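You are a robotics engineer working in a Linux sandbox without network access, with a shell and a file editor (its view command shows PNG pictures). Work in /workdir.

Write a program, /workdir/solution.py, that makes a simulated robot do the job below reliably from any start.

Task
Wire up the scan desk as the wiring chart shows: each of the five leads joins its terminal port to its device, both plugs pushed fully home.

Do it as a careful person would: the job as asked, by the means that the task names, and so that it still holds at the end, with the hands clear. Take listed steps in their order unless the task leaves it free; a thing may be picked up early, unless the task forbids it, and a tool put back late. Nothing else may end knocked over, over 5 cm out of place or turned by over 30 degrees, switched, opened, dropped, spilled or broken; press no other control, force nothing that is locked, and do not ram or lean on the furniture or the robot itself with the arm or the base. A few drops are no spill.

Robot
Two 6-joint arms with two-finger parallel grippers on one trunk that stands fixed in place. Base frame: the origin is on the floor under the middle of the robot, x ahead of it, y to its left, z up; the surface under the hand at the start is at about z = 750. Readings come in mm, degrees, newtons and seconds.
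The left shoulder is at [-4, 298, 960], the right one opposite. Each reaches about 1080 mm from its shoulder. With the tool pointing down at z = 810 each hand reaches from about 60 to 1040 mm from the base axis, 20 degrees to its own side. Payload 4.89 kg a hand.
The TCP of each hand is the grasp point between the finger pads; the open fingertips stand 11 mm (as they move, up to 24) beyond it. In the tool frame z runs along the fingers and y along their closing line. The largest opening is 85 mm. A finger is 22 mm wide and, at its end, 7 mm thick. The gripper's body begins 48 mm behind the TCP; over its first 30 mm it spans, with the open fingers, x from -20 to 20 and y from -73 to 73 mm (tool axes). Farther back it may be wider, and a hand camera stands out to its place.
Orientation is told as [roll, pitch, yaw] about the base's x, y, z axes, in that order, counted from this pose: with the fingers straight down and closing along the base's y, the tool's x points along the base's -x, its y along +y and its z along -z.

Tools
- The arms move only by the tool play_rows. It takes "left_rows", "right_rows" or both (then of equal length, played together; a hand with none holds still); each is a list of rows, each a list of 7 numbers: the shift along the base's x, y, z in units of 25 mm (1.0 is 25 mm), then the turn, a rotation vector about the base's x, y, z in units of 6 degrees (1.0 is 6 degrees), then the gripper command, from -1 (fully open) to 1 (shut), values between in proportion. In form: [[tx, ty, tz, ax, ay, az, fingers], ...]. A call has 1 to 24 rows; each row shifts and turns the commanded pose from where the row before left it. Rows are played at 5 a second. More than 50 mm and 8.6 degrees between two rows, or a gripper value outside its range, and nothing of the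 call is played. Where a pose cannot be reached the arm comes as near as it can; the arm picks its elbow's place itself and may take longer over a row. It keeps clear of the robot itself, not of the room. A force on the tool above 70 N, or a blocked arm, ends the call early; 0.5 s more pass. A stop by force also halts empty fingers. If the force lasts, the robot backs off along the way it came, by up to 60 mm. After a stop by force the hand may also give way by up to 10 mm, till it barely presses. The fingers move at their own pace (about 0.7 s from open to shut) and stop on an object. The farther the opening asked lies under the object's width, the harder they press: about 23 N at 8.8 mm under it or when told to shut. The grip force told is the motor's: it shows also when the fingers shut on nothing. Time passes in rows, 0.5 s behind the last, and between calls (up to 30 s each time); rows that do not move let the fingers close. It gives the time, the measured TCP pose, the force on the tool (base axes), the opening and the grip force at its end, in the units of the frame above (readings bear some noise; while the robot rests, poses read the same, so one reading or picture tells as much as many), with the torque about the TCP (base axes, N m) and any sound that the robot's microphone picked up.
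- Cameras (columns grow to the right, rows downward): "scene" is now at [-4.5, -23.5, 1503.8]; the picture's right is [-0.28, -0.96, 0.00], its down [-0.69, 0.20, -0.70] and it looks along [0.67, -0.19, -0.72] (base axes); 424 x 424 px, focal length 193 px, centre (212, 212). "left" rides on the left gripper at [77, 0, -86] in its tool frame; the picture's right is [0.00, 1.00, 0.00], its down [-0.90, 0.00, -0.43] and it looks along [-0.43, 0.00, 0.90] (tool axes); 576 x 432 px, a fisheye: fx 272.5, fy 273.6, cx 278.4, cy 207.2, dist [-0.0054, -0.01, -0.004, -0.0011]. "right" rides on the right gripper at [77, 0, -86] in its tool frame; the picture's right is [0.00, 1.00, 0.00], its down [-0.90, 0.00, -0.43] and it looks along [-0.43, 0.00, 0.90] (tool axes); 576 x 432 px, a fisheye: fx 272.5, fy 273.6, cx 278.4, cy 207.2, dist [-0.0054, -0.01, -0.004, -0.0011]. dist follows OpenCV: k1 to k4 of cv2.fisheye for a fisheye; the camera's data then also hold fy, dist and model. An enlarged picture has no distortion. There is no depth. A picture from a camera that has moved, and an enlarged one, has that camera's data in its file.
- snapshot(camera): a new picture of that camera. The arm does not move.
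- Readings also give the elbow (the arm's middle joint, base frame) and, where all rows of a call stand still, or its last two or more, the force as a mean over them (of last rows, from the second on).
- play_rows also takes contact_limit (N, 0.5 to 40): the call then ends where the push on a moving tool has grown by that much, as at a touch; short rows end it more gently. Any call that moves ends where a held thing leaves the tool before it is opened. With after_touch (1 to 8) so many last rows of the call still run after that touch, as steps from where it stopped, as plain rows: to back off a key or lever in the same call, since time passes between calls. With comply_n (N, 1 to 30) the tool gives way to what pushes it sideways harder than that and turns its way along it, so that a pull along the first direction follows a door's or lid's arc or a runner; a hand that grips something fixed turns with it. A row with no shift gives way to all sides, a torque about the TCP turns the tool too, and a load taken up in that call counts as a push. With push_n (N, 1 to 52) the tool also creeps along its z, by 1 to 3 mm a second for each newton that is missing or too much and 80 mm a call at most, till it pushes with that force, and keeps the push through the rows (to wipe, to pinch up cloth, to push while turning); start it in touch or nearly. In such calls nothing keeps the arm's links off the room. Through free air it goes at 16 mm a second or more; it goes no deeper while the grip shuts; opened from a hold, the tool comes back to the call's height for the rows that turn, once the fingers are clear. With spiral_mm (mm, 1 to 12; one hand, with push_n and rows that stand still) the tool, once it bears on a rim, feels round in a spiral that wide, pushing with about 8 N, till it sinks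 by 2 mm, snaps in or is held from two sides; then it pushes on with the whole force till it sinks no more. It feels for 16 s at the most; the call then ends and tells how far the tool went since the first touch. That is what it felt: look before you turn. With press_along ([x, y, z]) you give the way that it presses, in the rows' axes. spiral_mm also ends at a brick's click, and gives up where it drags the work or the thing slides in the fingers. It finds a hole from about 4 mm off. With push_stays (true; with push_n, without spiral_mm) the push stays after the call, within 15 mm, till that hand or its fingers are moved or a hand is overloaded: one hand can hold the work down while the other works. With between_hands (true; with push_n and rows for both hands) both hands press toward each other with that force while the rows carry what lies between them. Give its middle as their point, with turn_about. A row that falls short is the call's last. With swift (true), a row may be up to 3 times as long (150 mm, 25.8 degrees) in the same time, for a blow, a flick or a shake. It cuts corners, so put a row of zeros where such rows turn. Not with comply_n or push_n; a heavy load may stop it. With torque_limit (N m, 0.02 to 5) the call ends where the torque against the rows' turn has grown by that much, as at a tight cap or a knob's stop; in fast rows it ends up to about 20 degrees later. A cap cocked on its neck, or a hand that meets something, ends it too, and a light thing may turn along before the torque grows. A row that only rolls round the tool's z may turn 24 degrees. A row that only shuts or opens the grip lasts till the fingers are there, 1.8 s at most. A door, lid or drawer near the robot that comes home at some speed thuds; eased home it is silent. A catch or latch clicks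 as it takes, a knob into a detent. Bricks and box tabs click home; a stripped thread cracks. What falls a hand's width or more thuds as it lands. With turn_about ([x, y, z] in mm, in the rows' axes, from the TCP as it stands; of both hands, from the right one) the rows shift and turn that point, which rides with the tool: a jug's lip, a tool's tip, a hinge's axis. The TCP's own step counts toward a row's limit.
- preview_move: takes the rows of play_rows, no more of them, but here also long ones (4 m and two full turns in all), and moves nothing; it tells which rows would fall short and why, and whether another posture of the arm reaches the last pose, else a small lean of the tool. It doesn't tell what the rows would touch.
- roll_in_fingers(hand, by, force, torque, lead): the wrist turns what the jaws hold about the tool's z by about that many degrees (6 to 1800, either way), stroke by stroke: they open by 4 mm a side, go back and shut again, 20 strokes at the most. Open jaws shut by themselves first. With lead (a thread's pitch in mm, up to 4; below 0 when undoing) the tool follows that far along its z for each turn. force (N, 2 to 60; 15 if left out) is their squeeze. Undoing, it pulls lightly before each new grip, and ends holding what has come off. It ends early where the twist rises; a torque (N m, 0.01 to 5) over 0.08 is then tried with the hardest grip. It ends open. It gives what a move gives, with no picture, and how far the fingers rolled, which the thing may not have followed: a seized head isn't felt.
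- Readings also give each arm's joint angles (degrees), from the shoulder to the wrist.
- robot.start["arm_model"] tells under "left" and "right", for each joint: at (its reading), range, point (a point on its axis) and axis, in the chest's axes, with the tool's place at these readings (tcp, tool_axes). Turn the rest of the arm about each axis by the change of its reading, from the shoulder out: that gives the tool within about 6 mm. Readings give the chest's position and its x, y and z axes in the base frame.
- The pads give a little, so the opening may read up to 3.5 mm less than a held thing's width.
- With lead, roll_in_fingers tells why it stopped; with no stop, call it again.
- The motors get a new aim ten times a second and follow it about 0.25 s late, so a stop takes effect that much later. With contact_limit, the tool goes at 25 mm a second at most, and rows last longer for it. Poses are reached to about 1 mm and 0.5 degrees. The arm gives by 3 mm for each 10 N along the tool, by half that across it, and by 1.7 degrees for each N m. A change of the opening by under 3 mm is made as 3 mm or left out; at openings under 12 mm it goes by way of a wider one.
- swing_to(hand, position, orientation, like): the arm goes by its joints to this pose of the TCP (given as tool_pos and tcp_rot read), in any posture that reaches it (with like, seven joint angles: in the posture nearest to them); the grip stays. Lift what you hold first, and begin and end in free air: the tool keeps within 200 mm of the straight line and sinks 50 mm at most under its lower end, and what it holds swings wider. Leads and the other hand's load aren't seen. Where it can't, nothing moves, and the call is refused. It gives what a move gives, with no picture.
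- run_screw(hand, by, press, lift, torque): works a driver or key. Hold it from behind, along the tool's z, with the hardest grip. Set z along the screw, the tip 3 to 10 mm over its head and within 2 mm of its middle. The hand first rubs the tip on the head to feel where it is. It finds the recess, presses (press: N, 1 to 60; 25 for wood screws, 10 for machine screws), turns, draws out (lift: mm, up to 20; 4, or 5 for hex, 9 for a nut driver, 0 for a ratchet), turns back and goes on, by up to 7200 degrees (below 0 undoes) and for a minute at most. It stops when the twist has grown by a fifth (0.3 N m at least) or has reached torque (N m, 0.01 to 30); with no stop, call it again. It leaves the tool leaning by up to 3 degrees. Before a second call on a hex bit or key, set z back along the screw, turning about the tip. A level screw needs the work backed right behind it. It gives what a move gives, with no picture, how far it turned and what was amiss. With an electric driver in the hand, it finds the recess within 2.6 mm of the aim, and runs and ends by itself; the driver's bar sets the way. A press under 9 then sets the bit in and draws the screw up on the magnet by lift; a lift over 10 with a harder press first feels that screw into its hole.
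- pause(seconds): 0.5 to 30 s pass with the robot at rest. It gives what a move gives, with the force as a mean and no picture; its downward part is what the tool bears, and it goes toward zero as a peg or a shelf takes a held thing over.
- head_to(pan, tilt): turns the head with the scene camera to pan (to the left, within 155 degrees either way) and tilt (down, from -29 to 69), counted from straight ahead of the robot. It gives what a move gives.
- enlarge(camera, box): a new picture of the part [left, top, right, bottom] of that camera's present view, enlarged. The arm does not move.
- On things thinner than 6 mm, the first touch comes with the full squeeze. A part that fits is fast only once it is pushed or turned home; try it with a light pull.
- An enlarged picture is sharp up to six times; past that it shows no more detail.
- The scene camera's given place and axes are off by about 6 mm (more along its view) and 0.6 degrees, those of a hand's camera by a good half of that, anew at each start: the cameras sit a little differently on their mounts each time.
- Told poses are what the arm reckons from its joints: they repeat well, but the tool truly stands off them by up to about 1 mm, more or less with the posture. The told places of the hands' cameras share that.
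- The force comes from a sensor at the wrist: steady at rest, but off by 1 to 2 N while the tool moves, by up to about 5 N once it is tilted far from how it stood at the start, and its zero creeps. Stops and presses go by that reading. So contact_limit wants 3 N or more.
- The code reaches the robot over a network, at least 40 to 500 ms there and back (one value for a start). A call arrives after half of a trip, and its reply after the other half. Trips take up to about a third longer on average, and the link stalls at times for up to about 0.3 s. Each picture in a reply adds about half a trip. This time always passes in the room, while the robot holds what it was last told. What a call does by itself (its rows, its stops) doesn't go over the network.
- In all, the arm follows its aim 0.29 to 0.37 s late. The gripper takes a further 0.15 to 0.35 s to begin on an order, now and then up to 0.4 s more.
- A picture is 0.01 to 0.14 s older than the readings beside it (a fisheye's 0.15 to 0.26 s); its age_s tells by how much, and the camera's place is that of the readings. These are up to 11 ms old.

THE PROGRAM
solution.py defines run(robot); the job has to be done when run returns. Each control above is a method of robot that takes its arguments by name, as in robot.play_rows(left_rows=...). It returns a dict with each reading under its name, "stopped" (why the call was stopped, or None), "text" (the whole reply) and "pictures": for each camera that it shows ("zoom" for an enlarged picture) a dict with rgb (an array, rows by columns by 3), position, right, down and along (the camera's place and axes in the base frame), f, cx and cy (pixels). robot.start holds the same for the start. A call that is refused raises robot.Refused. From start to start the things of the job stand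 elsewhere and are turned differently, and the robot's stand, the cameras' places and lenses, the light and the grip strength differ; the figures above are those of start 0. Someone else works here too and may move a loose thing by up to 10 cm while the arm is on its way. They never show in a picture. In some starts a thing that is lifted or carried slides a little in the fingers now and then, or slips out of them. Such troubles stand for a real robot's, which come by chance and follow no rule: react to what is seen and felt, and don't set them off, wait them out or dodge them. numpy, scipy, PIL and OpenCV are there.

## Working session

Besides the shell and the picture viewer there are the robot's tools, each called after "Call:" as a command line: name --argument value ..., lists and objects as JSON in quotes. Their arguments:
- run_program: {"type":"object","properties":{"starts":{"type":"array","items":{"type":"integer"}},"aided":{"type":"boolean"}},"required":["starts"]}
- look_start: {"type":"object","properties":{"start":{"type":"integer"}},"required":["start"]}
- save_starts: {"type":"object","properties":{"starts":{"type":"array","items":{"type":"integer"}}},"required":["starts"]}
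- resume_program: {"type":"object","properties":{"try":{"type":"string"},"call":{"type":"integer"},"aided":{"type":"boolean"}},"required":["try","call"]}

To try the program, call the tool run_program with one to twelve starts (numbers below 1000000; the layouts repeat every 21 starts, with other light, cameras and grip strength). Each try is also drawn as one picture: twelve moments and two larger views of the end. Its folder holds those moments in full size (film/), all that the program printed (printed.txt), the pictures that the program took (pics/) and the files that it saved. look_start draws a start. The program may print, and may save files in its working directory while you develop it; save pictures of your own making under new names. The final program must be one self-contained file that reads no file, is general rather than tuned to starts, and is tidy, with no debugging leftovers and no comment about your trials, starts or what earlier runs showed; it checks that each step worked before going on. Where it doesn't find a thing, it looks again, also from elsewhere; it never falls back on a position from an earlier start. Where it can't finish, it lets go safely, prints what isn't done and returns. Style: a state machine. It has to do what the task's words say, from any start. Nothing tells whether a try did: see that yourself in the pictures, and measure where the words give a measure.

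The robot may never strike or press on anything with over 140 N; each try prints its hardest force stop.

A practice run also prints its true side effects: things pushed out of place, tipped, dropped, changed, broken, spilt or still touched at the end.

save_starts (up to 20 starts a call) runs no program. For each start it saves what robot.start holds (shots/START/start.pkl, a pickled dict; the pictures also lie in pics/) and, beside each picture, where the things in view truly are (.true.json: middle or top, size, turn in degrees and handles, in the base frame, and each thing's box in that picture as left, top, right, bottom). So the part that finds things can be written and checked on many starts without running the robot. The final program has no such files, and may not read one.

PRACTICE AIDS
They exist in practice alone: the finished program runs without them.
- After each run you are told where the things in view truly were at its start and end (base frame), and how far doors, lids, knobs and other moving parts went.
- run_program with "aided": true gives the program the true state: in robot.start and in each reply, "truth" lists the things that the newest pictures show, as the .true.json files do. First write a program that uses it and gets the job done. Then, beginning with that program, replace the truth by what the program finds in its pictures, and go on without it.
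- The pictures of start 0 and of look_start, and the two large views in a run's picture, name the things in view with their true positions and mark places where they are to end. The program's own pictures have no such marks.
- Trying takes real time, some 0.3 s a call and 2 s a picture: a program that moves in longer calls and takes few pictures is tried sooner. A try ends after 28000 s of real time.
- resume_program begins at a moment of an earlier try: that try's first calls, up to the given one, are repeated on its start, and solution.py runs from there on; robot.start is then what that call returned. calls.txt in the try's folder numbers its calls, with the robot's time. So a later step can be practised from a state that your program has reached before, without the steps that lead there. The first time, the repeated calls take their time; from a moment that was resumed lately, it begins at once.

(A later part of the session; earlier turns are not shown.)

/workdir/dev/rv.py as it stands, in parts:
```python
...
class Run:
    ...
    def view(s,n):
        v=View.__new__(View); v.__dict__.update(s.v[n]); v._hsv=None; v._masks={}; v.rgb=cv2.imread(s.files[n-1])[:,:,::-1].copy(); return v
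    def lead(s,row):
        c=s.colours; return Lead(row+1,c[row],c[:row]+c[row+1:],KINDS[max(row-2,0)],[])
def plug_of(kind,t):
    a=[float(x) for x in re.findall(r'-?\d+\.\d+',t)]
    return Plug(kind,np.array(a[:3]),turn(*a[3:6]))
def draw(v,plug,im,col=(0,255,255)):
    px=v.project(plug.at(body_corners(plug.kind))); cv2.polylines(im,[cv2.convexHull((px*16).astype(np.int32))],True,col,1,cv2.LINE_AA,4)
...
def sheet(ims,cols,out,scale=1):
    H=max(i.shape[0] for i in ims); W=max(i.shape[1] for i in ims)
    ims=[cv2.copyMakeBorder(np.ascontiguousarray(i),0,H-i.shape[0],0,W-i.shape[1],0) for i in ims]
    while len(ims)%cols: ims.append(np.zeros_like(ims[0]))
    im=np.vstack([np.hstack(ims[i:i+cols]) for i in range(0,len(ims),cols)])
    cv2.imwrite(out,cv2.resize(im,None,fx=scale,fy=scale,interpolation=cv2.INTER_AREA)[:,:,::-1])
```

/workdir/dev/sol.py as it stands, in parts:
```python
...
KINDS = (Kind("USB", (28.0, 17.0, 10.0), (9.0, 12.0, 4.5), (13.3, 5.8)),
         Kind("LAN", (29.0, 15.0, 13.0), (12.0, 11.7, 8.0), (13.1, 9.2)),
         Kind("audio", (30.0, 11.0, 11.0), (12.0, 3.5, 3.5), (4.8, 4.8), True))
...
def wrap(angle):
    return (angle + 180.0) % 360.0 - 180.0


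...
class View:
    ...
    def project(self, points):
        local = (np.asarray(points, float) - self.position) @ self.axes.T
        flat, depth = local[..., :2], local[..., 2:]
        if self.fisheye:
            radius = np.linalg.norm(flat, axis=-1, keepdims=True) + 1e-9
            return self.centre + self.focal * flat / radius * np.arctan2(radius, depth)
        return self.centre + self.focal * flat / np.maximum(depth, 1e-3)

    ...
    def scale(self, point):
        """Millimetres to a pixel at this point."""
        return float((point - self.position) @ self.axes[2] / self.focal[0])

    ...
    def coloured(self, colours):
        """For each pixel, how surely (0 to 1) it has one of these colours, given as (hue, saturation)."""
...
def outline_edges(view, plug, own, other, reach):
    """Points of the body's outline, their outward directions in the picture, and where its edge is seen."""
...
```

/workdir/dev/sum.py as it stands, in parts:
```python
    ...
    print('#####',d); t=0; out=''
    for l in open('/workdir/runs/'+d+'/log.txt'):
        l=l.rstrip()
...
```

```bash
cd /workdir && cat > dev/seg.py <<'EOF'
import sys,re
# seg.py run t0 t1 : compact log between sim times
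t=0; t0,t1=float(sys.argv[2]),float(sys.argv[3])
for l in open('/workdir/runs/'+sys.argv[1]+'/log.txt'):
    l=l.rstrip()
    if l.startswith('    .'): t=float(l.split()[1])
    if t0<=t<=t1:
        l=re.sub(r'\s+',' ',l).replace('stopped in row','STOP').replace('the force on the tool changed by as much as was asked; the commanded pose now l','').replace('-0.0','0').replace(' 0.0',' 0')
        print((' ' if l.startswith((' push',' truth',' off')) else '\n')+l[:230],end='')
print()
EOF
python dev/seg.py 014_start3 64 137; python dev/seg.py 014_start3 530 556
```

```text
 . 64.80 r 19 p [450.8 -748.8 1099.8] e [0.8 1.2 -0.2] F [0.0 0.6 -0.4] w 50.50
 1 0.96 (794.2 -139.2 755.0 | 0 0 20.0)
 1 0.95 (838.0 -65.0 755.0 | 0 0 4.0)
 1 0.93 (839.0 -65.0 755.0 | 0 0 4.0)
 3 0.95 (860.0 -234.0 755.0 | 0 0 4.0)
 3 0.94 (852.7 -169.1 755.0 | 0 0 12.0)
 4 0.93 (855.5 -314.0 756.5 | 0 0 -4.0)
 4 0.89 (851.5 -379.0 756.5 | 0 0 -4.0)
 4 0.89 (851.5 -379.0 756.5 | 0 0 -4.0)
 4 0.86 (855.5 -314.0 756.5 | 0 0 -4.0)
 4 0.58 (803.6 -307.0 756.5 | 0 0 172.0)
 4 0.53 (800.6 -371.0 756.5 | 0 0 172.0)
 2 0.90 (863.0 64.0 755.0 | 0 0 -4.0)
 2 0.87 (851.7 -3.9 755.0 | 0 0 -12.0)
 2 0.86 (851.7 -3.9 755.0 | 0 0 -12.0)
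 5 0.92 (788.1 -620.1 755.5 | 0 0 -20.0)
 5 0.90 (805.7 -554.1 755.5 | 0 0 -12.0)
 5 0.64 (736.6 -603.9 755.5 | 0 0 164.0)
== choose None
== inspect 2
 . 76.00 r 19 p [740.9 -94.1 975.5] e [0.7 1.7 -1.2] F [0.5 -0.3 0.1] w 50.50
 wide 23 ['(788.2 -134.2 755.0 | 0 0 20.0)', '(832.7 -57.1 755.0 | 0 0 12.0)']
 . 78.40 r 6 p [792.7 -168.7 873.6] e [0.6 1.1 -0.9] F [-0.7 0.9 0.7] w 50.50
 fit 24 (788.3 -133.8 755.0 | 0 0 20.4) 0.89  truth blue plug err [-0.3 -1.9 0] hd 20.00 tilt 89 [750.0, 761.0]
 cover [] [0, 0] [True, True]
== take 2
 . 80.80 r 6 p [768.9 -140.4 821.3] e [1.4 1.1 -1.2] F [0.6 0.8 0.5] w 50.50
 hover 25 (788.1 -133.6 755.0 | 0 0 20.3) 0.81
 . 83.10 r 2 p [767.5 -140.4 806.0] e [0.2 0.9 -1.5] F [0.4 1.0 1.0] w 29.20
 . 84.90 r 5 p [768.1 -140.3 782.2] e [0.8 1.0 -1.3] F [0.4 0.8 0.8] w 29.20
 . 86.50 r 4 p [768.4 -140.6 776.0] e [1.1 0.7 -1.5] F [0.2 1.4 0.8] w 29.20
 . 88.60 r 2 p [768.4 -140.4 776.3] e [1.1 0.9 -1.2] F [0.7 1.0 1.4] w 16.70
 held 26 guess (788.0 -133.1 755.0 | 0 0 20.6) fit (787.6 -132.4 755.0 | 0 0 22.9) 0.67  truth blue plug err [-0.8 -1.1 0] hd 21.00 tilt 89 [750.0, 761.0]
 held 26 guess (787.6 -132.4 755.0 | 0 0 22.9) fit (787.9 -132.3 754.6 | 0 2.4 22.9) 0.72  truth blue plug err [-0.5 -0.9 0.2] hd 21.00 tilt 89 [750.0, 761.0]
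== carry 2
 . 92.10 r 12 p [861.6 -140.7 812.5] e [0.8 0.7 -1.1] F [0.4 0.7 0.2] w 16.70
== aim 2
 held 27 guess (882.7 -140.7 790.8 | -0.1 2.5 0.1) fit (883.8 -141.1 790.2 | -0.1 2.1 0.3) 0.72  truth blue plug err [0.4 -1.2 -0.2] hd -2.00 tilt 89 [786.0, 797.0]
 hole 0.95 [0 -0.5 0.4] slip [-0.9 -0.4 1.0] 0.43 0.42
== line_up 2
 . 94.30 r 5 p [880.1 -140.8 812.7] e [0.8 1.1 -1.3] F [0.3 1.2 0] w 16.70
 . 95.50 r 2 p [882.1 -142.0 813.6] e [0.6 1.0 -1.6] F [0.0 1.4 0] w 16.70  off [-2.7 -0.1 -0.4] poke 0
== press 2
 . 96.80 r 2 p [884.8 -141.4 814.1] e [-1.7 1.6 -1.1] F [-6.7 -0.1 1.1] w 16.70  push 0.14 6.70
 . 98.00 r 2 p [884.8 -141.4 814.1] e [-3.2 1.6 -1.1] F [-11.6 0.7 2.9] w 16.70  push 06 11.60
 . 99.30 r 2 p [884.9 -141.4 814.2] e [-4.6 1.6 -1.0] F [-15.0 0.7 3.0] w 16.70  push 0.12 15.00
 . 101.70 r 8 p [861.2 -139.6 812.8] e [0.4 1.8 -1.4] F [1.0 0.7 0.2] w 16.70
== aim 2
 held 28 guess (882.3 -139.6 791.1 | -0.1 2.5 0.1) fit (882.9 -140.0 790.9 | -0.1 2.5 0.1) 0.73  truth blue plug err [0.4 -1.0 -0.5] hd -2.00 tilt 89 [786.0, 797.0]
 hole 0.98 [0 -0.2 0.4] slip [-0.5 -0.3 0.4] 0.38 08
== line_up 2
 . 103.90 r 5 p [879.2 -140.0 814.2] e [-0.1 1.6 -1.7] F [0.5 1.2 0.1] w 16.70
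 . 105.20 r 2 p [882.6 -141.4 816.2] e [0.2 1.7 -1.5] F [0.7 1.4 0.1] w 16.70  off [-2.2 0.2 2.2] poke 1
== press 2
 . 106.40 r 2 p [884.9 -141.5 816.3] e [-2.5 1.6 -1.4] F [-7.5 0.8 1.5] w 16.70  push 0.24 8.20
 . 107.70 r 2 p [885.0 -141.3 816.3] e [-3.9 1.8 -1.4] F [-12.6 -1.1 2.3] w 16.70  push 0.26 13.30
 . 110.10 r 8 p [860.8 -140.2 815.1] e [0.1 1.1 -1.2] F [1.2 1.3 0.4] w 16.70
== aim 2
 held 29 guess (881.9 -140.2 793.4 | -0.1 2.5 0.1) fit (883.2 -140.5 792.8 | -0.1 2.1 0.3) 0.72  truth blue plug err [0.7 -0.6 -0.7] hd -2.00 tilt 89 [788.0, 799.0]
 hole 0.98 [0 -0.1 0.4] slip [-1.0 -0.3 1.1] 0.33 0.49
== line_up 2
 . 112.20 r 5 p [879.2 -139.9 810.7] e [-0.1 1.6 -1.3] F [0.5 1.0 0.6] w 16.70
 . 113.50 r 2 p [882.3 -141.5 811.8] e [-0.1 1.7 -1.4] F [0.5 1.4 0.2] w 16.70  off [-2.5 0.1 -2.2] poke 2
== press 2
 . 114.70 r 2 p [884.3 -141.8 811.9] e [-3.1 1.4 -1.3] F [-7.8 1.0 2.2] w 16.70  push -0.36 8.30
 . 116.00 r 2 p [884.4 -141.8 812.0] e [-4.5 1.4 -1.2] F [-11.5 0.7 2.8] w 16.70  push -0.34 12.00
 . 117.20 r 2 p [884.5 -141.6 812.1] e [-5.9 1.6 -1.1] F [-19.4 -1.8 4.0] w 16.70  push -0.35 19.90
 . 119.70 r 8 p [861.0 -140.6 810.4] e [0.1 1.0 -1.7] F [1.3 1.3 0.1] w 16.70
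== aim 2
 held 30 guess (882.1 -140.6 788.7 | -0.1 2.5 0.1) fit (883.3 -140.9 788.2 | -0.1 2.1 0.3) 0.72  truth blue plug err [0.8 -0.9 -0.3] hd -2.00 tilt 89 [784.0, 795.0]
 hole 0.97 [0 -0.3 0.4] slip [-0.9 -0.2 0.9] 0.32 0.48
== line_up 2
 . 121.80 r 5 p [879.4 -138.5 813.1] e [0.1 1.2 -0.9] F [0.2 0.3 0] w 16.70
 . 123.00 r 2 p [882.2 -138.8 814.1] e [0.0 2.2 -0.7] F [0.6 1.2 0.3] w 16.70  off [-2.6 3.0 0.1] poke 3
== press 2
 . 124.30 r 2 p [885.8 -139.3 814.8] e [-1.4 1.7 0] F [-3.4 0.7 2.5] w 16.70  push 1.25 4.00
 . 125.70 r 2 p [886.7 -139.3 814.8] e [-2.0 1.7 0] F [-7.2 -1.6 4.3] w 16.70  push 2.11 7.80
 . 127.00 r 2 p [886.9 -139.4 814.9] e [-3.3 1.6 0.1] F [-10.0 -1.9 4.4] w 16.70  push 2.27 10.60
 . 128.20 r 2 p [888.1 -139.5 814.7] e [-3.6 1.5 -0.1] F [-10.8 -1.9 4.4] w 16.70  push 3.47 11.40
 . 129.50 r 2 p [888.8 -139.8 814.9] e [-4.4 1.2 0.1] F [-13.7 -2.1 4.6] w 16.70  push 4.10 14.30
 . 130.70 r 2 p [889.3 -139.8 815.0] e [-5.4 1.2 0.2] F [-15.5 -2.2 5.2] w 16.70  push 4.56 16.10
 . 131.90 r 2 p [892.9 -139.7 814.9] e [-3.3 1.3 0.1] F [-9.5 -1.2 3.3] w 16.70 heard: snap  push 8.27 10.10
== release 2
 . 133.00 r 1 p [893.1 -139.7 814.9] e [-4.3 1.3 0.1] F [-13.7 -2.0 4.0] w 16.70
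 pressed nose [8.1 1.6 1.0]
 . 134.20 r 2 p [892.9 -139.6 814.6] e [-0.2 0.1 -0.3] F [1.3 -3.2 2.3] w 16.70
 . 136.30 r 2 p [892.8 -139.6 814.6] e [-0.3 0.1 -0.3] F [0.4 1.0 0] w 25.90

 . 530.90 r 5 p [864.2 -17.1 810.9] e [-6.4 3.5 -1.6] F [0.4 1.6 0.4] w 16.70
 . 532.10 r 2 p [873.5 -20.2 812.7] e [-6.6 3.9 -1.3] F [0.8 1.6 0.4] w 16.70  off [-2.5 0.3 -1.5] poke 2
== press 1
 . 533.40 r 2 p [876.6 -20.5 813.2] e [-8.5 3.6 -0.8] F [-5.9 0.9 1.8] w 16.70  push 0.86 6.70
 . 534.60 r 2 p [876.7 -20.4 813.4] e [-9.9 3.7 -0.6] F [-11.5 0.3 3.5] w 16.70  push 0.84 12.30
 . 535.90 r 2 p [876.8 -20.2 813.5] e [-11.3 3.9 -0.5] F [-16.4 -2.3 3.6] w 16.70  push 0.86 17.20
 . 538.70 r 10 p [845.9 -16.3 811.5] e [-6.0 3.9 -2.0] F [1.8 1.3 -0.1] w 16.70
== aim 1
 held 81 guess (872.1 -17.3 791.4 | 0.1 2.9 -0.3) fit (871.8 -17.5 791.6 | 0.1 3.2 -0.4) 0.71  truth blue plug err [-3.7 -0.4 2.4] hd -5.00 tilt 90 [785.0, 795.0]
 hole 0.98 [0 -0.4 0.3] slip [0.2 -0.2 -0.3] 0.16 0.34
== line_up 1
 . 540.80 r 5 p [864.1 -14.9 813.0] e [-6.5 3.7 -1.4] F [0.7 1.3 0.1] w 16.70
 . 542.10 r 2 p [873.8 -18.8 814.1] e [-6.4 3.5 -1.7] F [0.5 1.0 -0.4] w 16.70  off [-2.2 1.7 0] poke 3
== press 1
 . 543.30 r 2 p [877.6 -18.5 814.6] e [-7.6 3.8 -1.2] F [-3.7 1.5 0.9] w 16.70  push 1.86 4.20
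 . 544.60 r 2 p [878.4 -18.3 814.6] e [-8.3 4.0 -1.2] F [-5.4 0.8 2.1] w 16.70  push 2.66 5.90
 . 545.80 r 2 p [879.3 -17.9 814.8] e [-8.9 4.4 -1.0] F [-7.7 0.7 2.5] w 16.70  push 3.52 8.20
 . 547.10 r 2 p [880.2 -17.9 814.8] e [-9.5 4.4 -1.0] F [-10.3 0.6 2.7] w 16.70  push 4.38 10.80
 . 548.30 r 2 p [880.5 -17.9 814.9] e [-10.7 4.4 -0.9] F [-11.4 0.3 2.9] w 16.70  push 4.64 11.90
 . 549.60 r 2 p [881.4 -17.9 814.9] e [-11.3 4.4 -0.9] F [-14.4 -0.2 3.8] w 16.70  push 5.50 14.90
 . 550.80 r 2 p [884.5 -18.1 814.9] e [-9.7 4.2 -0.9] F [-8.4 1.1 2.3] w 16.70 heard: snap  push 8.68 8.90
== release 1
 . 551.90 r 1 p [884.7 -18.0 815.0] e [-10.7 4.3 -0.8] F [-12.4 0.4 3.6] w 16.70
 pressed nose [8.5 2.1 0.9]
 . 553.10 r 2 p [881.1 -17.1 814.2] e [-3.6 0.9 -0.8] F [10.8 -3.4 0.1] w 16.70
 . 555.20 r 2 p [881.0 -17.1 814.2] e [-3.7 0.9 -0.8] F [1.7 1.3 0.6] w 25.90
```

```bash
cd /workdir && python - <<'EOF'
import re,numpy as np
for d in ('014_start3','014_start1'):
    last={}; st=''
    for l in open('runs/'+d+'/log.txt'):
        if l.startswith('=='): st=l.strip()
        m=re.match(r'\s+\. (\S+) (\w) (\d+) p \[(.*?)\] e \[(.*?)\] F \[(.*?)\] w (\S+)(.*)',l)
        if m:
            e=np.array(m[5].split(),float); F=np.array(m[6].split(),float)
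            if np.linalg.norm(F)<3 and 'stopped' not in l:
                if m[2] in last and np.linalg.norm(e-last[m[2]])>2.2: print(d,m[1],st,m[2],m[3],m[4],last[m[2]],e)
                last[m[2]]=e
EOF
cat > /tmp/a.py <<'EOF'
import sys; sys.path.insert(0,'/workdir/dev')
from rv import *
r=Run('014_start3')
ims=[]
def held(r,n,row):
    l=[x for x in r.log if x.startswith('   held %d '%n)][0]; lead=r.lead(row)
    g=plug_of(lead.kind,l.split('guess')[1]); p=plug_of(lead.kind,l.split('fit')[1]); v=r.view(n); im=v.rgb.copy(); draw(v,p,im)
    pts,nr,ed,sh=outline_edges(v,p,v.coloured([lead.colour]),v.coloured(lead.other_colours),1.5)
    for e in ed: cv2.circle(im,(int(e[0]),int(e[1])),2,(255,255,0),-1)
    return im[::-1,::-1]
ims=[held(r,26,0),held(r,27,0),held(r,35,3)]
r=Run('014_start0')
ims+=[held(r,72,4),held(r,61,4),held(r,66,4)]
sheet(ims,3,'/tmp/o.png')
EOF
python /tmp/a.py
```

```text
014_start3 137.80 == release 2 r 3 876.4 -136.8 855.9 [-0.3  0.1 -0.3] [-1.2  2.1 -1.3]
014_start3 198.30 == release 5 r 2 891.0 -274.8 812.7 [-2.6  1.2 -0.5] [-0.2  0.  -0.4]
014_start3 199.80 == release 5 r 3 874.1 -272.6 854.2 [-0.2  0.  -0.4] [-1.7  1.7 -1.2]
014_start3 247.10 == release 8 r 2 888.9 -516.6 812.8 [-3.3  1.2 -1.7] [-1.1  0.7 -0.4]
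014_start3 248.60 == release 8 r 3 870.8 -514.7 853.9 [-1.1  0.7 -0.4] [-3.8  1.8 -1.6]
014_start3 313.40 == release 7 r 2 886.1 -408.8 814.0 [-5.   1.3 -1. ] [-2.2  0.3 -0.7]
014_start3 314.90 == release 7 r 3 867.5 -406.0 855.9 [-2.2  0.3 -0.7] [-5.4  2.2 -1.1]
014_start3 404.40 == release 4 r 2 885.1 -228.9 815.8 [-5.6  1.7 -0.4] [-3.1  0.  -0.3]
014_start3 405.80 == release 4 r 3 866.4 -226.0 857.6 [-3.1  0.  -0.3] [-6.5  1.9 -0.8]
014_start3 445.10 == release 0 l 2 890.9 124.3 816.4 [-1.6 -1.4  1.6] [-0.3  0.  -0.4]
014_start3 446.50 == release 0 l 3 873.8 122.8 859.4 [-0.3  0.  -0.4] [-2.  -1.3  0.3]
014_start3 489.50 == release 3 r 2 882.8 -184.8 814.3 [-5.5  3.  -0.5] [-3.   0.5 -0.6]
014_start3 491.00 == release 3 r 3 863.9 -181.8 856.6 [-3.   0.5 -0.6] [-6.4  3.  -0.6]
014_start3 555.20 == release 1 r 2 881.0 -17.1 814.2 [-6.4  3.5 -1.7] [-3.7  0.9 -0.8]
014_start3 556.60 == release 1 r 3 862.2 -13.4 855.2 [-3.7  0.9 -0.8] [-7.1  3.2 -2.1]
014_start3 597.30 == release 9 r 2 882.0 -640.9 813.1 [-7.3  4.3 -2.1] [-3.9  1.5 -0.5]
014_start3 598.80 == release 9 r 3 862.7 -637.7 854.3 [-3.9  1.5 -0.5] [-7.7  4.2 -1.5]
014_start3 638.80 == release 6 r 2 878.2 -318.6 814.2 [-8.2  3.5 -1.6] [-7.   1.2  0.4]
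014_start3 640.20 == release 6 r 3 861.3 -315.1 854.8 [-7.   1.2  0.4] [-8.5  3.9 -1.3]
014_start3 677.80 == recover 6 r 2 869.2 -316.6 815.3 [-8.7  2.9 -1.2] [-0.4  0.   0.1]
014_start1 111.50 == release 2 r 2 894.7 -188.4 815.3 [-0.4  2.4 -1.3] [-0.3  0.1 -0.3]
014_start1 112.80 == release 2 r 3 879.4 -185.7 857.3 [-0.3  0.1 -0.3] [-0.4  2.6 -0.6]
014_start1 146.20 == release 1 r 2 892.8 -68.0 815.4 [-0.8  2.5 -1. ] [-0.2  0.1 -0.3]
014_start1 287.80 == release 5 r 2 890.2 -323.7 813.6 [-3.5  1.6 -0.6] [-0.9  0.  -0.2]
014_start1 289.20 == release 5 r 3 871.7 -322.2 855.6 [-0.9  0.  -0.2] [-4.1  1.7 -0.5]
014_start1 344.80 == release 7 r 3 870.1 -455.9 857.0 [-2.4  0.6 -0.5] [-5.2  1.4 -0.5]
014_start1 442.90 == release 9 r 2 889.3 -690.2 815.9 [-5.1  1.5  0.1] [-2.3  0.4 -0.3]
014_start1 444.30 == release 9 r 3 870.7 -688.7 858.5 [-2.3  0.4 -0.3] [-5.6  1.8 -0. ]
014_start1 689.50 == recover 6 r 3 843.7 -366.1 895.1 [-12.3   1.6  -0.7] [-0.1 -0.7  0.2]
014_start1 826.00 == release 8 r 2 893.3 -567.1 814.6 [-3.1 -0.9 -0.6] [-0.5  0.1 -0.6]
014_start1 827.40 == release 8 r 3 874.6 -568.9 857.7 [-0.5  0.1 -0.6] [-3.9 -0.8  0.2]
```

View /tmp/o.png

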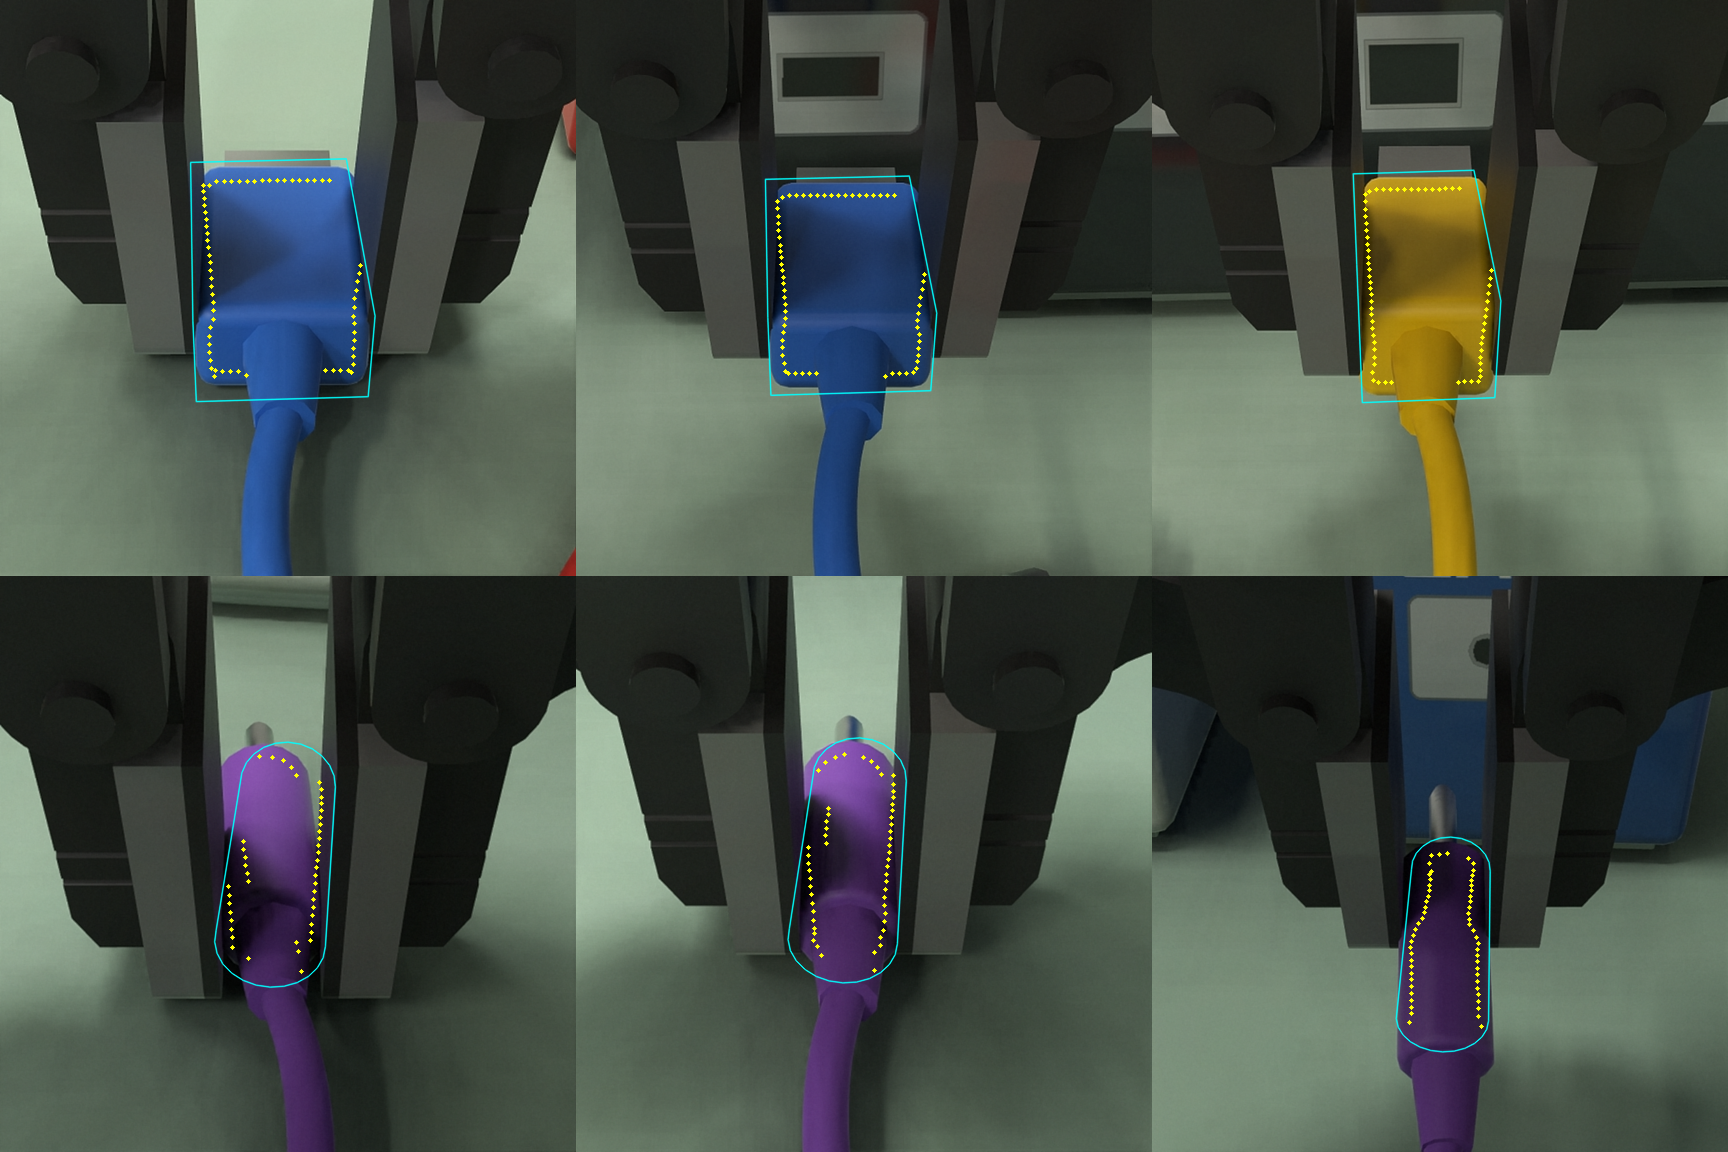

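```bash
cd /workdir && cat > /tmp/a.py <<'EOF'
import sys; sys.path.insert(0,'/workdir/dev')
from rv import *
for d in ('014_start0','014_start1','014_start3','014_start5'):
    r=Run(d); print(d,[l[:75] for l in r.log if l.startswith('mounts')])
    for i,l in enumerate(r.log):
        if l.startswith('== take'): s=int(l.split()[2]); first=True; slipped=False; pokes=-1
        kind=KINDS[0]
        if l.startswith('   held') and first:
            first=False; kind=KINDS[{5:1,8:1,6:2,9:2}.get(s,0)]
            g=plug_of(kind,l.split('guess')[1]); p=plug_of(kind,l.split('fit')[1]); dn=(g.nose-p.nose)@p.axes; dy=wrap(p.heading-g.heading); dm=(p.middle-g.middle)@g.axes
        if l.startswith('   hole'):
            m=re.search(r'hole (\S+) \[(.*?)\] slip \[(.*)\] (\S+) (\S+)',l); ho=np.array(m[2].split(),float); sc=float(m[1]); pokes+=1
            slipped|=float(m[4])>0.8 or float(m[5])>4 or np.linalg.norm(np.array(m[3].split(),float))>3
        if l.startswith('   pressed'):
            pn=np.array(l.split('[')[1][:-1].split(),float)
            print('  s',s,'pokes',pokes,'slip' if slipped else '','fit-prior mid',dm,'yaw %.1f'%dy,'| tight',pn,'prior',pn+dn,'hole',sc,ho[1:],'prior-hole',(pn+dn-ho)[1:])
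EOF
python /tmp/a.py
```

```text
014_start0 ['mounts [1.8 -0.0 -1.6 0.0 -0.2 -0.5] [-3.2 0.8 -1.4 0.1 -0.2 0.0] errors [0']
  s 2 pokes 0  fit-prior mid [0.19 0.72 0.  ] yaw -0.7 | tight [9.3 0.1 0.3] prior [ 9.11 -0.34  0.3 ] hole 0.98 [0.2 0.5] prior-hole [-0.54 -0.2 ]
  s 4 pokes 4  fit-prior mid [ 0.69 -0.16  0.  ] yaw -5.4 | tight [ 9.5 -2.1  0.2] prior [8.7  0.16 0.2 ] hole 0.48 [0.5 0.4] prior-hole [-0.34 -0.2 ]
  s 0 pokes 0  fit-prior mid [2.2  0.25 0.02] yaw -0.2 | tight [12.1 -0.2 -1.6] prior [ 9.9  -0.37 -1.62] hole 0.99 [0.  0.2] prior-hole [-0.37 -1.82]
  s 1 pokes 0  fit-prior mid [-0.02  0.8   0.  ] yaw 1.7 | tight [ 9.5  0.8 -0.6] prior [ 9.48 -0.68 -0.6 ] hole 0.98 [-0.   0.4] prior-hole [-0.68 -1.  ]
  s 3 pokes 0 slip fit-prior mid [0.64 0.67 0.  ] yaw 1.1 | tight [12.1  0.8 -0.3] prior [11.44 -0.3  -0.3 ] hole 0.98 [0.3 0.4] prior-hole [-0.6 -0.7]
  s 6 pokes 0  fit-prior mid [1.09 0.97 0.  ] yaw -0.7 | tight [13.7  0.1  0.1] prior [12.62 -0.55  0.1 ] hole 0.97 [0.2 0.3] prior-hole [-0.75 -0.2 ]
014_start1 ['mounts [0.1 1.6 2.2 0.4 0.2 0.1] [-0.1 -1.2 -0.8 -0.1 0.0 0.3] errors [0.6 ']
  s 2 pokes 0  fit-prior mid [-0.75 -0.35  0.  ] yaw 0.9 | tight [10.   0.7 -0.9] prior [10.75  0.68 -0.9 ] hole 0.98 [-0.1  0.2] prior-hole [ 0.78 -1.1 ]
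  s 1 pokes 0  fit-prior mid [ 0.96 -0.77  0.  ] yaw 0.4 | tight [10.1  0.4 -0.8] prior [ 9.15  1.02 -0.8 ] hole 0.98 [-0.   0.1] prior-hole [ 1.02 -0.9 ]
  s 5 pokes 0  fit-prior mid [ 0.82 -0.96  0.  ] yaw -0.5 | tight [13.9 -0.2 -1.2] prior [13.07  0.98 -1.2 ] hole 0.93 [0.4 0. ] prior-hole [ 0.58 -1.2 ]
  s 7 pokes 2  fit-prior mid [ 1.09 -0.66  0.  ] yaw 1.9 | tight [10.3  0.6 -1. ] prior [ 9.22  0.54 -1.  ] hole 0.99 [-0.1 -0.4] prior-hole [ 0.64 -0.6 ]
  s 0 pokes 0  fit-prior mid [1.42 0.53 0.  ] yaw 1.3 | tight [11.1  0.7 -0.7] prior [ 9.66 -0.31 -0.7 ] hole 0.98 [0.3 0.1] prior-hole [-0.61 -0.8 ]
  s 9 pokes 0  fit-prior mid [ 0.64 -0.53  0.  ] yaw 0.3 | tight [14.4 -0.  -0.9] prior [13.77  0.39 -0.9 ] hole 0.98 [ 0.1 -0.3] prior-hole [ 0.29 -0.6 ]
  s 4 pokes 0  fit-prior mid [ 1.17 -0.7   0.  ] yaw 0.5 | tight [10.3 -0.  -0.8] prior [ 9.14  0.51 -0.8 ] hole 0.98 [-0.2  0. ] prior-hole [ 0.71 -0.8 ]
  s 3 pokes 2 slip fit-prior mid [ 1.23 -0.32  0.  ] yaw -1.6 | tight [13.   0.1 -1.6] prior [11.76  1.03 -1.6 ] hole 0.95 [0.4 0.3] prior-hole [ 0.63 -1.9 ]
  s 8 pokes 0  fit-prior mid [ 0.76 -0.39  0.  ] yaw 0.0 | tight [14.   0.3 -1.1] prior [13.24  0.69 -1.1 ] hole 0.99 [ 0.  -0.1] prior-hole [ 0.69 -1.  ]
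  s 6 pokes 0  fit-prior mid [ 1.25 -0.27  0.  ] yaw 2.7 | tight [14.9  0.5 -1.3] prior [13.64 -0.44 -1.3 ] hole 0.98 [ 0.1 -0. ] prior-hole [-0.54 -1.3 ]
  s 7 pokes 0  fit-prior mid [-0.29 -0.78  0.  ] yaw -0.9 | tight [ 9.2 -0.2  1.2] prior [9.48 0.95 1.2 ] hole 0.99 [-0.  -0.3] prior-hole [0.95 1.5 ]
  s 8 pokes 4  fit-prior mid [ 0.59 -1.5   0.  ] yaw -2.6 | tight [13.3 -1.5 -0.7] prior [12.62  1.18 -0.7 ] hole 0.72 [ 1.6 -0.2] prior-hole [-0.42 -0.5 ]
014_start3 ['mounts [0.6 -3.9 1.8 -0.2 0.2 -0.2] [-1.9 2.3 -0.2 -0.1 0.1 0.2] errors [0.']
  s 2 pokes 3  fit-prior mid [-0.12  0.23  0.  ] yaw 2.3 | tight [8.1 1.6 1. ] prior [8.19 0.44 1.  ] hole 0.97 [-0.3  0.4] prior-hole [0.74 0.6 ]
  s 5 pokes 3  fit-prior mid [ 0.27 -0.04  0.  ] yaw 2.2 | tight [11.6  1.3  0.7] prior [11.31  0.33  0.7 ] hole 0.95 [-0.1  0.4] prior-hole [0.43 0.3 ]
  s 8 pokes 1  fit-prior mid [ 0.26  0.01 -0.1 ] yaw 2.8 | tight [12.2  1.2  0.4] prior [11.9  -0.09  0.5 ] hole 0.85 [-0.8  0.2] prior-hole [0.71 0.3 ]
  s 7 pokes 3  fit-prior mid [-0.19  0.26  0.  ] yaw 3.9 | tight [8.2 2.1 0.7] prior [8.32 0.26 0.7 ] hole 0.91 [-0.3  0.3] prior-hole [0.56 0.4 ]
  s 4 pokes 3  fit-prior mid [0.55 0.38 0.  ] yaw 3.8 | tight [9.3 2.2 0.4] prior [8.68 0.33 0.4 ] hole 0.95 [-0.1  0.2] prior-hole [0.43 0.2 ]
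  s 0 pokes 0  fit-prior mid [-0.84 -0.95  0.  ] yaw -0.4 | tight [ 8.5 -0.2  0.8] prior [9.34 0.92 0.8 ] hole 0.98 [0.2 0.1] prior-hole [0.72 0.7 ]
  s 3 pokes 0  fit-prior mid [ 0.42 -0.4   0.  ] yaw 1.5 | tight [8.7 0.3 0.4] prior [8.29 0.11 0.4 ] hole 0.98 [0.2 0.3] prior-hole [-0.09  0.1 ]
  s 1 pokes 3  fit-prior mid [1.26 0.35 0.  ] yaw 4.5 | tight [8.5 2.1 0.9] prior [7.15 0.05 0.9 ] hole 0.98 [-0.4  0.3] prior-hole [0.45 0.6 ]
  s 9 pokes 0  fit-prior mid [ 0.28 -0.68  0.  ] yaw 1.7 | tight [13.5  0.1  0.5] prior [13.23 -0.01  0.5 ] hole 0.98 [-0.2  0.3] prior-hole [0.19 0.2 ]
  s 6 pokes 0  fit-prior mid [ 0.91 -0.55  0.  ] yaw 2.2 | tight [12.9  0.3  0.2] prior [11.99 -0.15  0.2 ] hole 0.97 [0.2 0.2] prior-hole [-0.35  0.  ]
014_start5 ['mounts [-1.8 -1.1 0.8 0.4 -0.0 0.2] [-1.0 3.9 3.5 0.2 -0.1 0.3] errors [0.3']
  s 2 pokes 0  fit-prior mid [1.44 0.71 0.  ] yaw 0.0 | tight [10.7  0.5 -0.5] prior [ 9.26 -0.21 -0.5 ] hole 0.98 [0.  0.5] prior-hole [-0.21 -1.  ]
  s 8 pokes 3  fit-prior mid [1.73 1.39 0.  ] yaw 2.3 | tight [14.   1.5 -0.4] prior [12.19 -0.88 -0.4 ] hole 0.69 [-2.1  0.4] prior-hole [ 1.22 -0.8 ]
  s 0 pokes 0  fit-prior mid [0.91 0.01 0.  ] yaw -0.6 | tight [10.6 -0.2 -0.7] prior [ 9.69  0.02 -0.7 ] hole 0.97 [ 0.3 -0.1] prior-hole [-0.28 -0.6 ]
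  s 1 pokes 0  fit-prior mid [1.17 0.75 0.  ] yaw 0.2 | tight [10.7  0.5 -0.8] prior [ 9.53 -0.32 -0.8 ] hole 0.99 [0.3 0.3] prior-hole [-0.62 -1.1 ]
  s 4 pokes 3  fit-prior mid [1.01 1.46 0.  ] yaw 4.3 | tight [10.4  2.1 -0.3] prior [ 9.22 -1.01 -0.3 ] hole 0.78 [-1.   0.1] prior-hole [-0.01 -0.4 ]
  s 3 pokes 0  fit-prior mid [3.71 0.27 0.03] yaw 0.8 | tight [12.4  0.2 -1.7] prior [ 8.69 -0.34 -1.73] hole 0.98 [0.5 0.2] prior-hole [-0.84 -1.93]
```

```bash
cd /workdir && python dev/seg.py 014_start0 388 432 | cut -c1-200; echo; python dev/seg.py 014_start0 640 658 | cut -c1-200; python dev/seg.py 014_start1 556 580 | cut -c1-200; python - <<'EOF'
import re
for d in ('014_start0','014_start1','014_start3','014_start5'):
    out=[];prev=None
    for l in open('/workdir/runs/'+d+'/log.txt'):
        if l.startswith('== press'): s=l.split()[2]
        if l.startswith('   push'): prev=l.split()[1:]
        if 'snap' in l: out.append('s%s:%.0f'%(s,float(prev[1])))
    print(d,*out)
EOF
```

```text
 . 388.90 r 2 p [877.5 -644.5 814.0] e [-6.0 -0.3 -1.8] F [-3.7 -2.4 0.7] w 10.90  push 1.69 3.60
 . 390.10 r 2 p [878.8 -644.4 814.1] e [-6.2 -0.2 -1.7] F [-4.0 -3.4 -0.1] w 10.90  push 3.03 3.90
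 . 391.40 r 2 p [879.9 -644.4 814.1] e [-6.6 -0.2 -1.7] F [-4.7 -3.9 0.3] w 10.90  push 4.09 4.60
 . 392.60 r 2 p [880.7 -644.6 814.2] e [-7.3 -0.4 -1.6] F [-6.3 -3.7 0.9] w 10.90  push 4.89 6.20
 . 393.90 r 2 p [883.0 -644.5 814.1] e [-6.5 -0.3 -1.7] F [-4.0 -4.0 -0.4] w 10.90  push 7.23 3.90
 . 395.20 r 2 p [883.0 -644.5 814.1] e [-8.0 -0.3 -1.7] F [-7.1 -3.9 0.4] w 10.90  push 7.15 7.00
 . 396.40 r 2 p [883.9 -644.6 814.1] e [-8.6 -0.4 -1.7] F [-12.1 -3.3 1.1] w 10.90  push 7.98 12.00
 . 397.70 r 2 p [884.2 -644.6 814.0] e [-9.8 -0.4 -1.8] F [-12.9 -3.4 0.6] w 10.90  push 8.24 12.80
 . 398.90 r 2 p [884.9 -644.6 814.0] e [-10.6 -0.4 -1.8] F [-16.1 -2.3 -0.5] w 10.90  push 8.82 16.00
 . 400.10 r 2 p [885.5 -644.3 814.2] e [-11.5 -0.1 -1.6] F [-18.3 -2.4 0.1] w 10.90  push 9.39 18.20
 . 401.40 r 2 p [886.8 -644.3 814.0] e [-11.7 -0.1 -1.8] F [-18.5 -2.0 0] w 10.90  push 10.69 18.40
 . 402.60 r 2 p [888.4 -644.4 814.1] e [-11.6 -0.2 -1.7] F [-18.3 -2.6 0.5] w 10.90  push 12.24 18.20
 . 403.90 r 2 p [890.1 -644.4 814.0] e [-11.4 -0.2 -1.8] F [-18.5 -2.0 0.2] w 10.90  push 13.94 18.40
 . 407.10 r 12 p [846.5 -643.0 812.4] e [-5.7 1.4 -1.6] F [0.6 0 -0.3] w 10.90
== aim 9
 held 63 guess (875.0 -641.8 790.1 | 0 -1.0 0.2) fit (873.3 -641.7 788.8 | 0 -5.0 0.6) 0.60  truth purple plug err [4.3 0.2 -3.5] hd 4.00 tilt 91 [785.0, 797.0]
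 hole 0.79 [0.0 0.7 0.4] slip [2.3 0.1 1.7] 2.90 4.02
== line_up 9
 . 409.20 r 5 p [867.9 -641.2 818.3] e [-5.8 1.9 -0.8] F [-1.4 0.4 -0.6] w 10.90
 . 410.50 r 2 p [876.8 -643.4 818.2] e [-5.6 1.6 -1.7] F [-0.7 -0.5 -0.8] w 10.90  off [-2.3 0.1 1.2] poke 1
== press 9
 . 411.70 r 2 p [882.1 -643.5 818.6] e [-5.3 1.5 -1.3] F [0.5 0.7 -0.2] w 10.90  push 3.00 -1.20
 . 413.00 r 2 p [882.4 -643.7 818.5] e [-6.5 1.3 -1.4] F [-1.7 0.5 0.1] w 10.90  push 3.21 1.00
 . 414.20 r 2 p [883.0 -644.3 817.6] e [-7.4 0.7 -2.3] F [-2.8 -0.5 -1.4] w 10.90  push 3.73 2.10
 . 415.50 r 2 p [885.4 -644.4 817.4] e [-6.5 0.6 -2.5] F [-3.3 -1.4 -2.0] w 10.90  push 6.13 2.60
 . 416.70 r 2 p [885.8 -644.5 817.5] e [-7.6 0.5 -2.4] F [-5.7 -0.8 -1.0] w 10.90  push 6.49 5.00
 . 417.90 r 2 p [886.3 -644.8 817.5] e [-8.6 0.2 -2.4] F [-7.8 -1.1 -0.5] w 10.90  push 6.95 7.10
 . 419.20 r 2 p [887.0 -644.7 817.4] e [-9.4 0.3 -2.5] F [-10.4 -1.9 -0.5] w 10.90  push 7.61 9.70
 . 420.40 r 2 p [887.3 -644.8 817.4] e [-10.6 0.2 -2.5] F [-12.1 -1.6 -0.2] w 10.90  push 7.86 11.40
 . 421.60 r 2 p [889.0 -644.6 817.2] e [-10.4 0.4 -2.7] F [-14.6 -0.9 0.3] w 10.90  push 9.52 13.90
 . 422.90 r 2 p [889.1 -644.6 817.2] e [-11.8 0.4 -2.7] F [-16.9 0.8 0.6] w 10.90  push 9.57 16.20
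 . 424.10 r 2 p [890.3 -644.5 816.9] e [-12.1 0.5 -3.0] F [-19.5 -0.1 0.3] w 10.90  push 10.69 18.80
 . 425.40 r 2 p [891.0 -644.2 816.9] e [-12.9 0.8 -3.0] F [-20.0 -0.9 -0.7] w 10.90  push 11.34 19.30
 . 426.60 r 2 p [892.7 -644.1 816.9] e [-12.7 0.9 -3.0] F [-19.6 -0.8 -0.5] w 10.90  push 13.04 18.90
 . 429.90 r 12 p [848.8 -643.1 815.7] e [-6.9 1.0 -1.2] F [0.8 -1.1 -0.4] w 10.90
== aim 9
 held 64 guess (873.9 -641.9 790.3 | 0.1 -1.1 0.1) fit (870.9 -641.6 790.0 | 0.1 1.3 0.7) 0.51  truth purple plug err [3.9 1.2 -3.7] hd 3.00 tilt 84 [785.0, 802.0]
 hole 0.90 [0.0 0.7 0.6] slip [2.8 0.3 -1.1] 1.70 2.48
== line_up 9
 . 432.00 r 5 p [868.9 -641.7 813.3] e [-6.7 1.5 -1.2] F [-0.2 -0.1 0] w 10.90


 . 640.70 r 2 p [876.7 -321.2 815.0] e [-0.8 -0.5 0.1] F [0.4 -0.3 -0.3] w 10.90  off [-3.0 -0.5 0.1] poke 0
== press 6
 . 642.00 r 2 p [882.1 -320.9 814.9] e [-0.4 -0.2 0] F [0.1 -0.5 -0.8] w 10.90  push 2.40 0.30
 . 643.20 r 2 p [883.1 -320.9 815.0] e [-0.9 -0.2 0.1] F [-2.4 0.1 -0.7] w 10.90  push 3.37 2.80
 . 644.40 r 2 p [884.2 -321.0 814.9] e [-1.3 -0.3 0] F [-4.9 0.7 -1.1] w 10.90  push 4.43 5.30
 . 645.70 r 2 p [885.9 -320.9 815.1] e [-1.1 -0.2 0.2] F [-3.2 0.5 -1.9] w 10.90  push 6.16 3.60
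 . 646.90 r 2 p [887.3 -321.0 815.1] e [-1.2 -0.3 0.2] F [-3.6 0.3 -1.4] w 10.90  push 7.56 4.00
 . 648.10 r 2 p [887.8 -320.9 815.1] e [-2.2 -0.2 0.2] F [-6.3 0.3 -0.5] w 10.90  push 8.03 6.70
 . 649.50 r 2 p [888.7 -321.1 815.2] e [-2.8 -0.4 0.3] F [-9.6 0.7 -0.3] w 10.90  push 8.85 10.00
 . 650.70 r 2 p [889.0 -321.1 815.2] e [-4.0 -0.4 0.3] F [-10.6 0.6 0.3] w 10.90  push 9.15 11.00
 . 651.90 r 2 p [889.8 -320.9 815.2] e [-4.7 -0.2 0.3] F [-14.0 -1.6 0.5] w 10.90  push 9.87 14.40
 . 653.20 r 2 p [892.5 -320.9 815.0] e [-3.5 -0.2 0.1] F [-8.9 -0.6 -0.1] w 10.90 heard: snap  push 12.65 9.30
== release 6
 . 654.30 r 1 p [893.6 -320.9 814.9] e [-3.6 -0.2 0] F [-8.6 0 0.1] w 10.90
 pressed nose [13.7 0.1 0.1]
 . 655.50 r 2 p [893.4 -320.9 814.7] e [-0.2 0 -0.2] F [2.6 -0.9 -1.4] w 10.90
 . 657.10 r 2 p [892.5 -321.8 814.8] e [-1.1 -0.9 -0.1] F [0.3 -1.2 -0.4] w 19.50

 . 556.60 r 2 p [877.7 -234.8 818.7] e [-6.6 1.7 -0.7] F [-0.1 -0.2 -0.3] w 16.70  push 4.08 1.20
 . 557.80 r 2 p [878.3 -234.6 817.8] e [-7.5 1.9 -1.6] F [-0.7 0.5 -1.4] w 16.70  push 4.59 1.80
 . 559.00 r 2 p [879.9 -234.9 818.2] e [-7.4 1.6 -1.2] F [-3.2 0.4 -2.9] w 16.70  push 6.11 4.30
 . 560.10 r 2 p [880.6 -234.6 818.2] e [-8.2 1.9 -1.2] F [-4.1 -0.1 -3.5] w 16.70  push 6.76 5.20
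 . 561.30 r 2 p [881.3 -234.6 818.4] e [-9.0 1.9 -1.0] F [-8.2 -1.1 -2.6] w 16.70  push 7.37 9.30
 . 562.50 r 2 p [881.5 -234.7 818.4] e [-10.3 1.8 -1.0] F [-9.2 0.4 -2.2] w 16.70  push 7.53 10.30
 . 563.60 r 2 p [881.9 -234.6 818.6] e [-11.4 1.9 -0.8] F [-11.7 -1.1 -1.7] w 16.70  push 7.88 12.80
 . 564.80 r 2 p [882.3 -234.6 818.6] e [-12.5 1.9 -0.8] F [-15.5 -1.0 -1.0] w 16.70  push 8.19 16.60
 . 566.00 r 2 p [883.1 -234.4 818.4] e [-13.2 2.1 -1.0] F [-19.0 -1.4 -0.1] w 16.70  push 8.95 20.10
 . 567.10 r 2 p [883.6 -234.4 818.5] e [-14.2 2.1 -0.9] F [-22.6 -1.3 0.4] w 16.70  push 9.36 23.70
 . 568.30 r 2 p [885.4 -234.1 818.4] e [-13.9 2.4 -1.0] F [-22.2 -1.2 -0.2] w 16.70  push 11.20 23.30
 . 569.50 r 2 p [885.8 -234.2 818.5] e [-15.0 2.3 -0.9] F [-25.8 -1.5 1.1] w 16.70  push 11.51 26.90
 . 572.80 r 13 p [842.7 -232.9 817.9] e [-7.6 1.4 -0.6] F [1.3 0.1 0.7] w 16.70
== aim 3
 held 88 guess (875.2 -233.1 792.4 | 0 0.6 0.2) fit (877.1 -232.9 790.4 | 0 1.7 0.4) 0.74  truth green plug err [6.6 1.0 -4.1] hd 1.00 tilt 86 [788.0, 802.0]
 hole 0.99 [0 0.1 0] slip [-1.3 0.1 2.2] 0.30 1.08
== line_up 3
 . 574.70 r 4 p [860.0 -232.2 819.5] e [-8.1 2.1 -1.2] F [0.9 -0.2 0.7] w 16.70
 . 575.90 r 2 p [871.0 -234.6 821.1] e [-8.1 1.9 -0.8] F [0.9 0.7 1.2] w 16.70  off [-2.6 -0.3 2.3] poke 1
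== press 3
 . 577.00 r 2 p [876.3 -234.2 820.6] e [-7.8 2.3 -1.3] F [1.1 0.4 0.5] w 16.70  push 2.64 -0.20
 . 578.20 r 2 p [877.5 -234.3 821.1] e [-8.1 2.2 -0.8] F [1.4 0.5 0.6] w 16.70  push 3.84 -0.50
 . 579.40 r 2 p [877.9 -234.2 821.1] e [-9.2 2.3 -0.8] F [-1.6 0.6 0.2] w 16.70  push 4.20 2.50
014_start0 s2:15 s4:17 s0:15 s1:16 s3:17 s6:14
014_start1 s2:14 s1:15 s5:16 s7:16 s0:15 s9:16 s4:15 s3:20 s8:18 s6:14 s7:16 s8:17
014_start3 s2:16 s5:16 s8:15 s7:15 s4:15 s0:16 s3:15 s1:15 s9:16 s6:16
014_start5 s2:15 s8:9 s0:15 s1:13 s4:16 s3:16
```

```bash
cd /workdir && grep -A1 -E '^   fit' runs/014_start{0,1,5}/log.txt | grep -B1 green | sed 's/runs.014_//; s/.log.txt.//' | grep -v '^--' | paste - - | tr -s ' \t' ' ' | cut -c1-170; cat > /tmp/a.py <<'EOF'
import sys; sys.path.insert(0,'/workdir/dev')
from rv import *
ims=[]
def show(r,n,row):
    l=[x for x in r.log if x.startswith('   fit %d '%n)][0]; lead=r.lead(row)
    p=plug_of(lead.kind,l.split('(')[1]); out=[]
    for v in (r.view(n-1),r.view(n)):
        c=v.project(p.middle).astype(int); h=int(32/v.scale(p.middle))
        m=(v.coloured([lead.colour])*255).astype(np.uint8)
        for im in (v.rgb.copy(),np.dstack([m,m,m])):
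            out.append(cv2.resize(im[max(c[1]-h,0):c[1]+h,max(c[0]-h,0):c[0]+h],(330,330),interpolation=cv2.INTER_CUBIC)[::-1,::-1])
    return out
ims+=show(Run('014_start1'),84,1)+show(Run('014_start0'),41,1)+show(Run('014_start5'),83,1)+show(Run('014_start5'),53,4)
sheet(ims,4,'/tmp/o.png')
EOF
python /tmp/a.py
```

```text
start0 fit 38 (799.3 14.1 755.0 | -0.0 0.0 -2.9) 0.67 start0 truth green plug err [-0.2 0.9 -0.0] hd -1.00 tilt 90 [750.0, 760.0]
start0 fit 41 (797.3 58.5 753.4 | 8.0 0.5 13.4) 0.83 start0 truth green plug err [0.2 1.2 -1.5] hd 13.00 tilt 90 [750.0, 760.0]
start0 fit 51 (803.2 -63.9 755.0 | 0.0 0.0 -33.1) 0.79 start0 truth green plug err [0.1 1.0 0.0] hd -33.00 tilt 90 [750.0, 760.0]
start0 fit 54 (801.8 -86.6 755.0 | -0.0 0.0 -40.7) 0.71 start0 truth green plug err [-0.2 0.9 0.0] hd -41.00 tilt 90 [750.0, 760.0]
start1 fit 61 (818.6 94.0 755.0 | -0.0 0.0 -16.5) 0.72 start1 truth green plug err [0.7 0.1 -0.0] hd -16.00 tilt 90 [750.0, 760.0]
start1 fit 84 (799.7 29.9 755.0 | -0.0 0.0 -14.4) 0.58 start1 truth green plug err [-0.3 -0.5 0.0] hd -14.00 tilt 90 [750.0, 760.0]
start5 fit 37 (756.0 -29.7 754.9 | 7.2 -0.7 -10.7) 0.79 start5 truth green plug err [0.8 -0.1 -0.2] hd -11.00 tilt 90 [750.0, 760.0]
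start5 fit 40 (755.8 -0.9 755.0 | -0.0 0.0 -3.7) 0.74 start5 truth green plug err [0.4 1.0 -0.0] hd -3.00 tilt 90 [750.0, 760.0]
start5 fit 83 (767.1 -170.5 754.1 | 7.4 5.1 -66.2) 0.88 start5 truth green plug err [0.3 0.7 0.4] hd -68.00 tilt 88 [750.0, 761.0]
```

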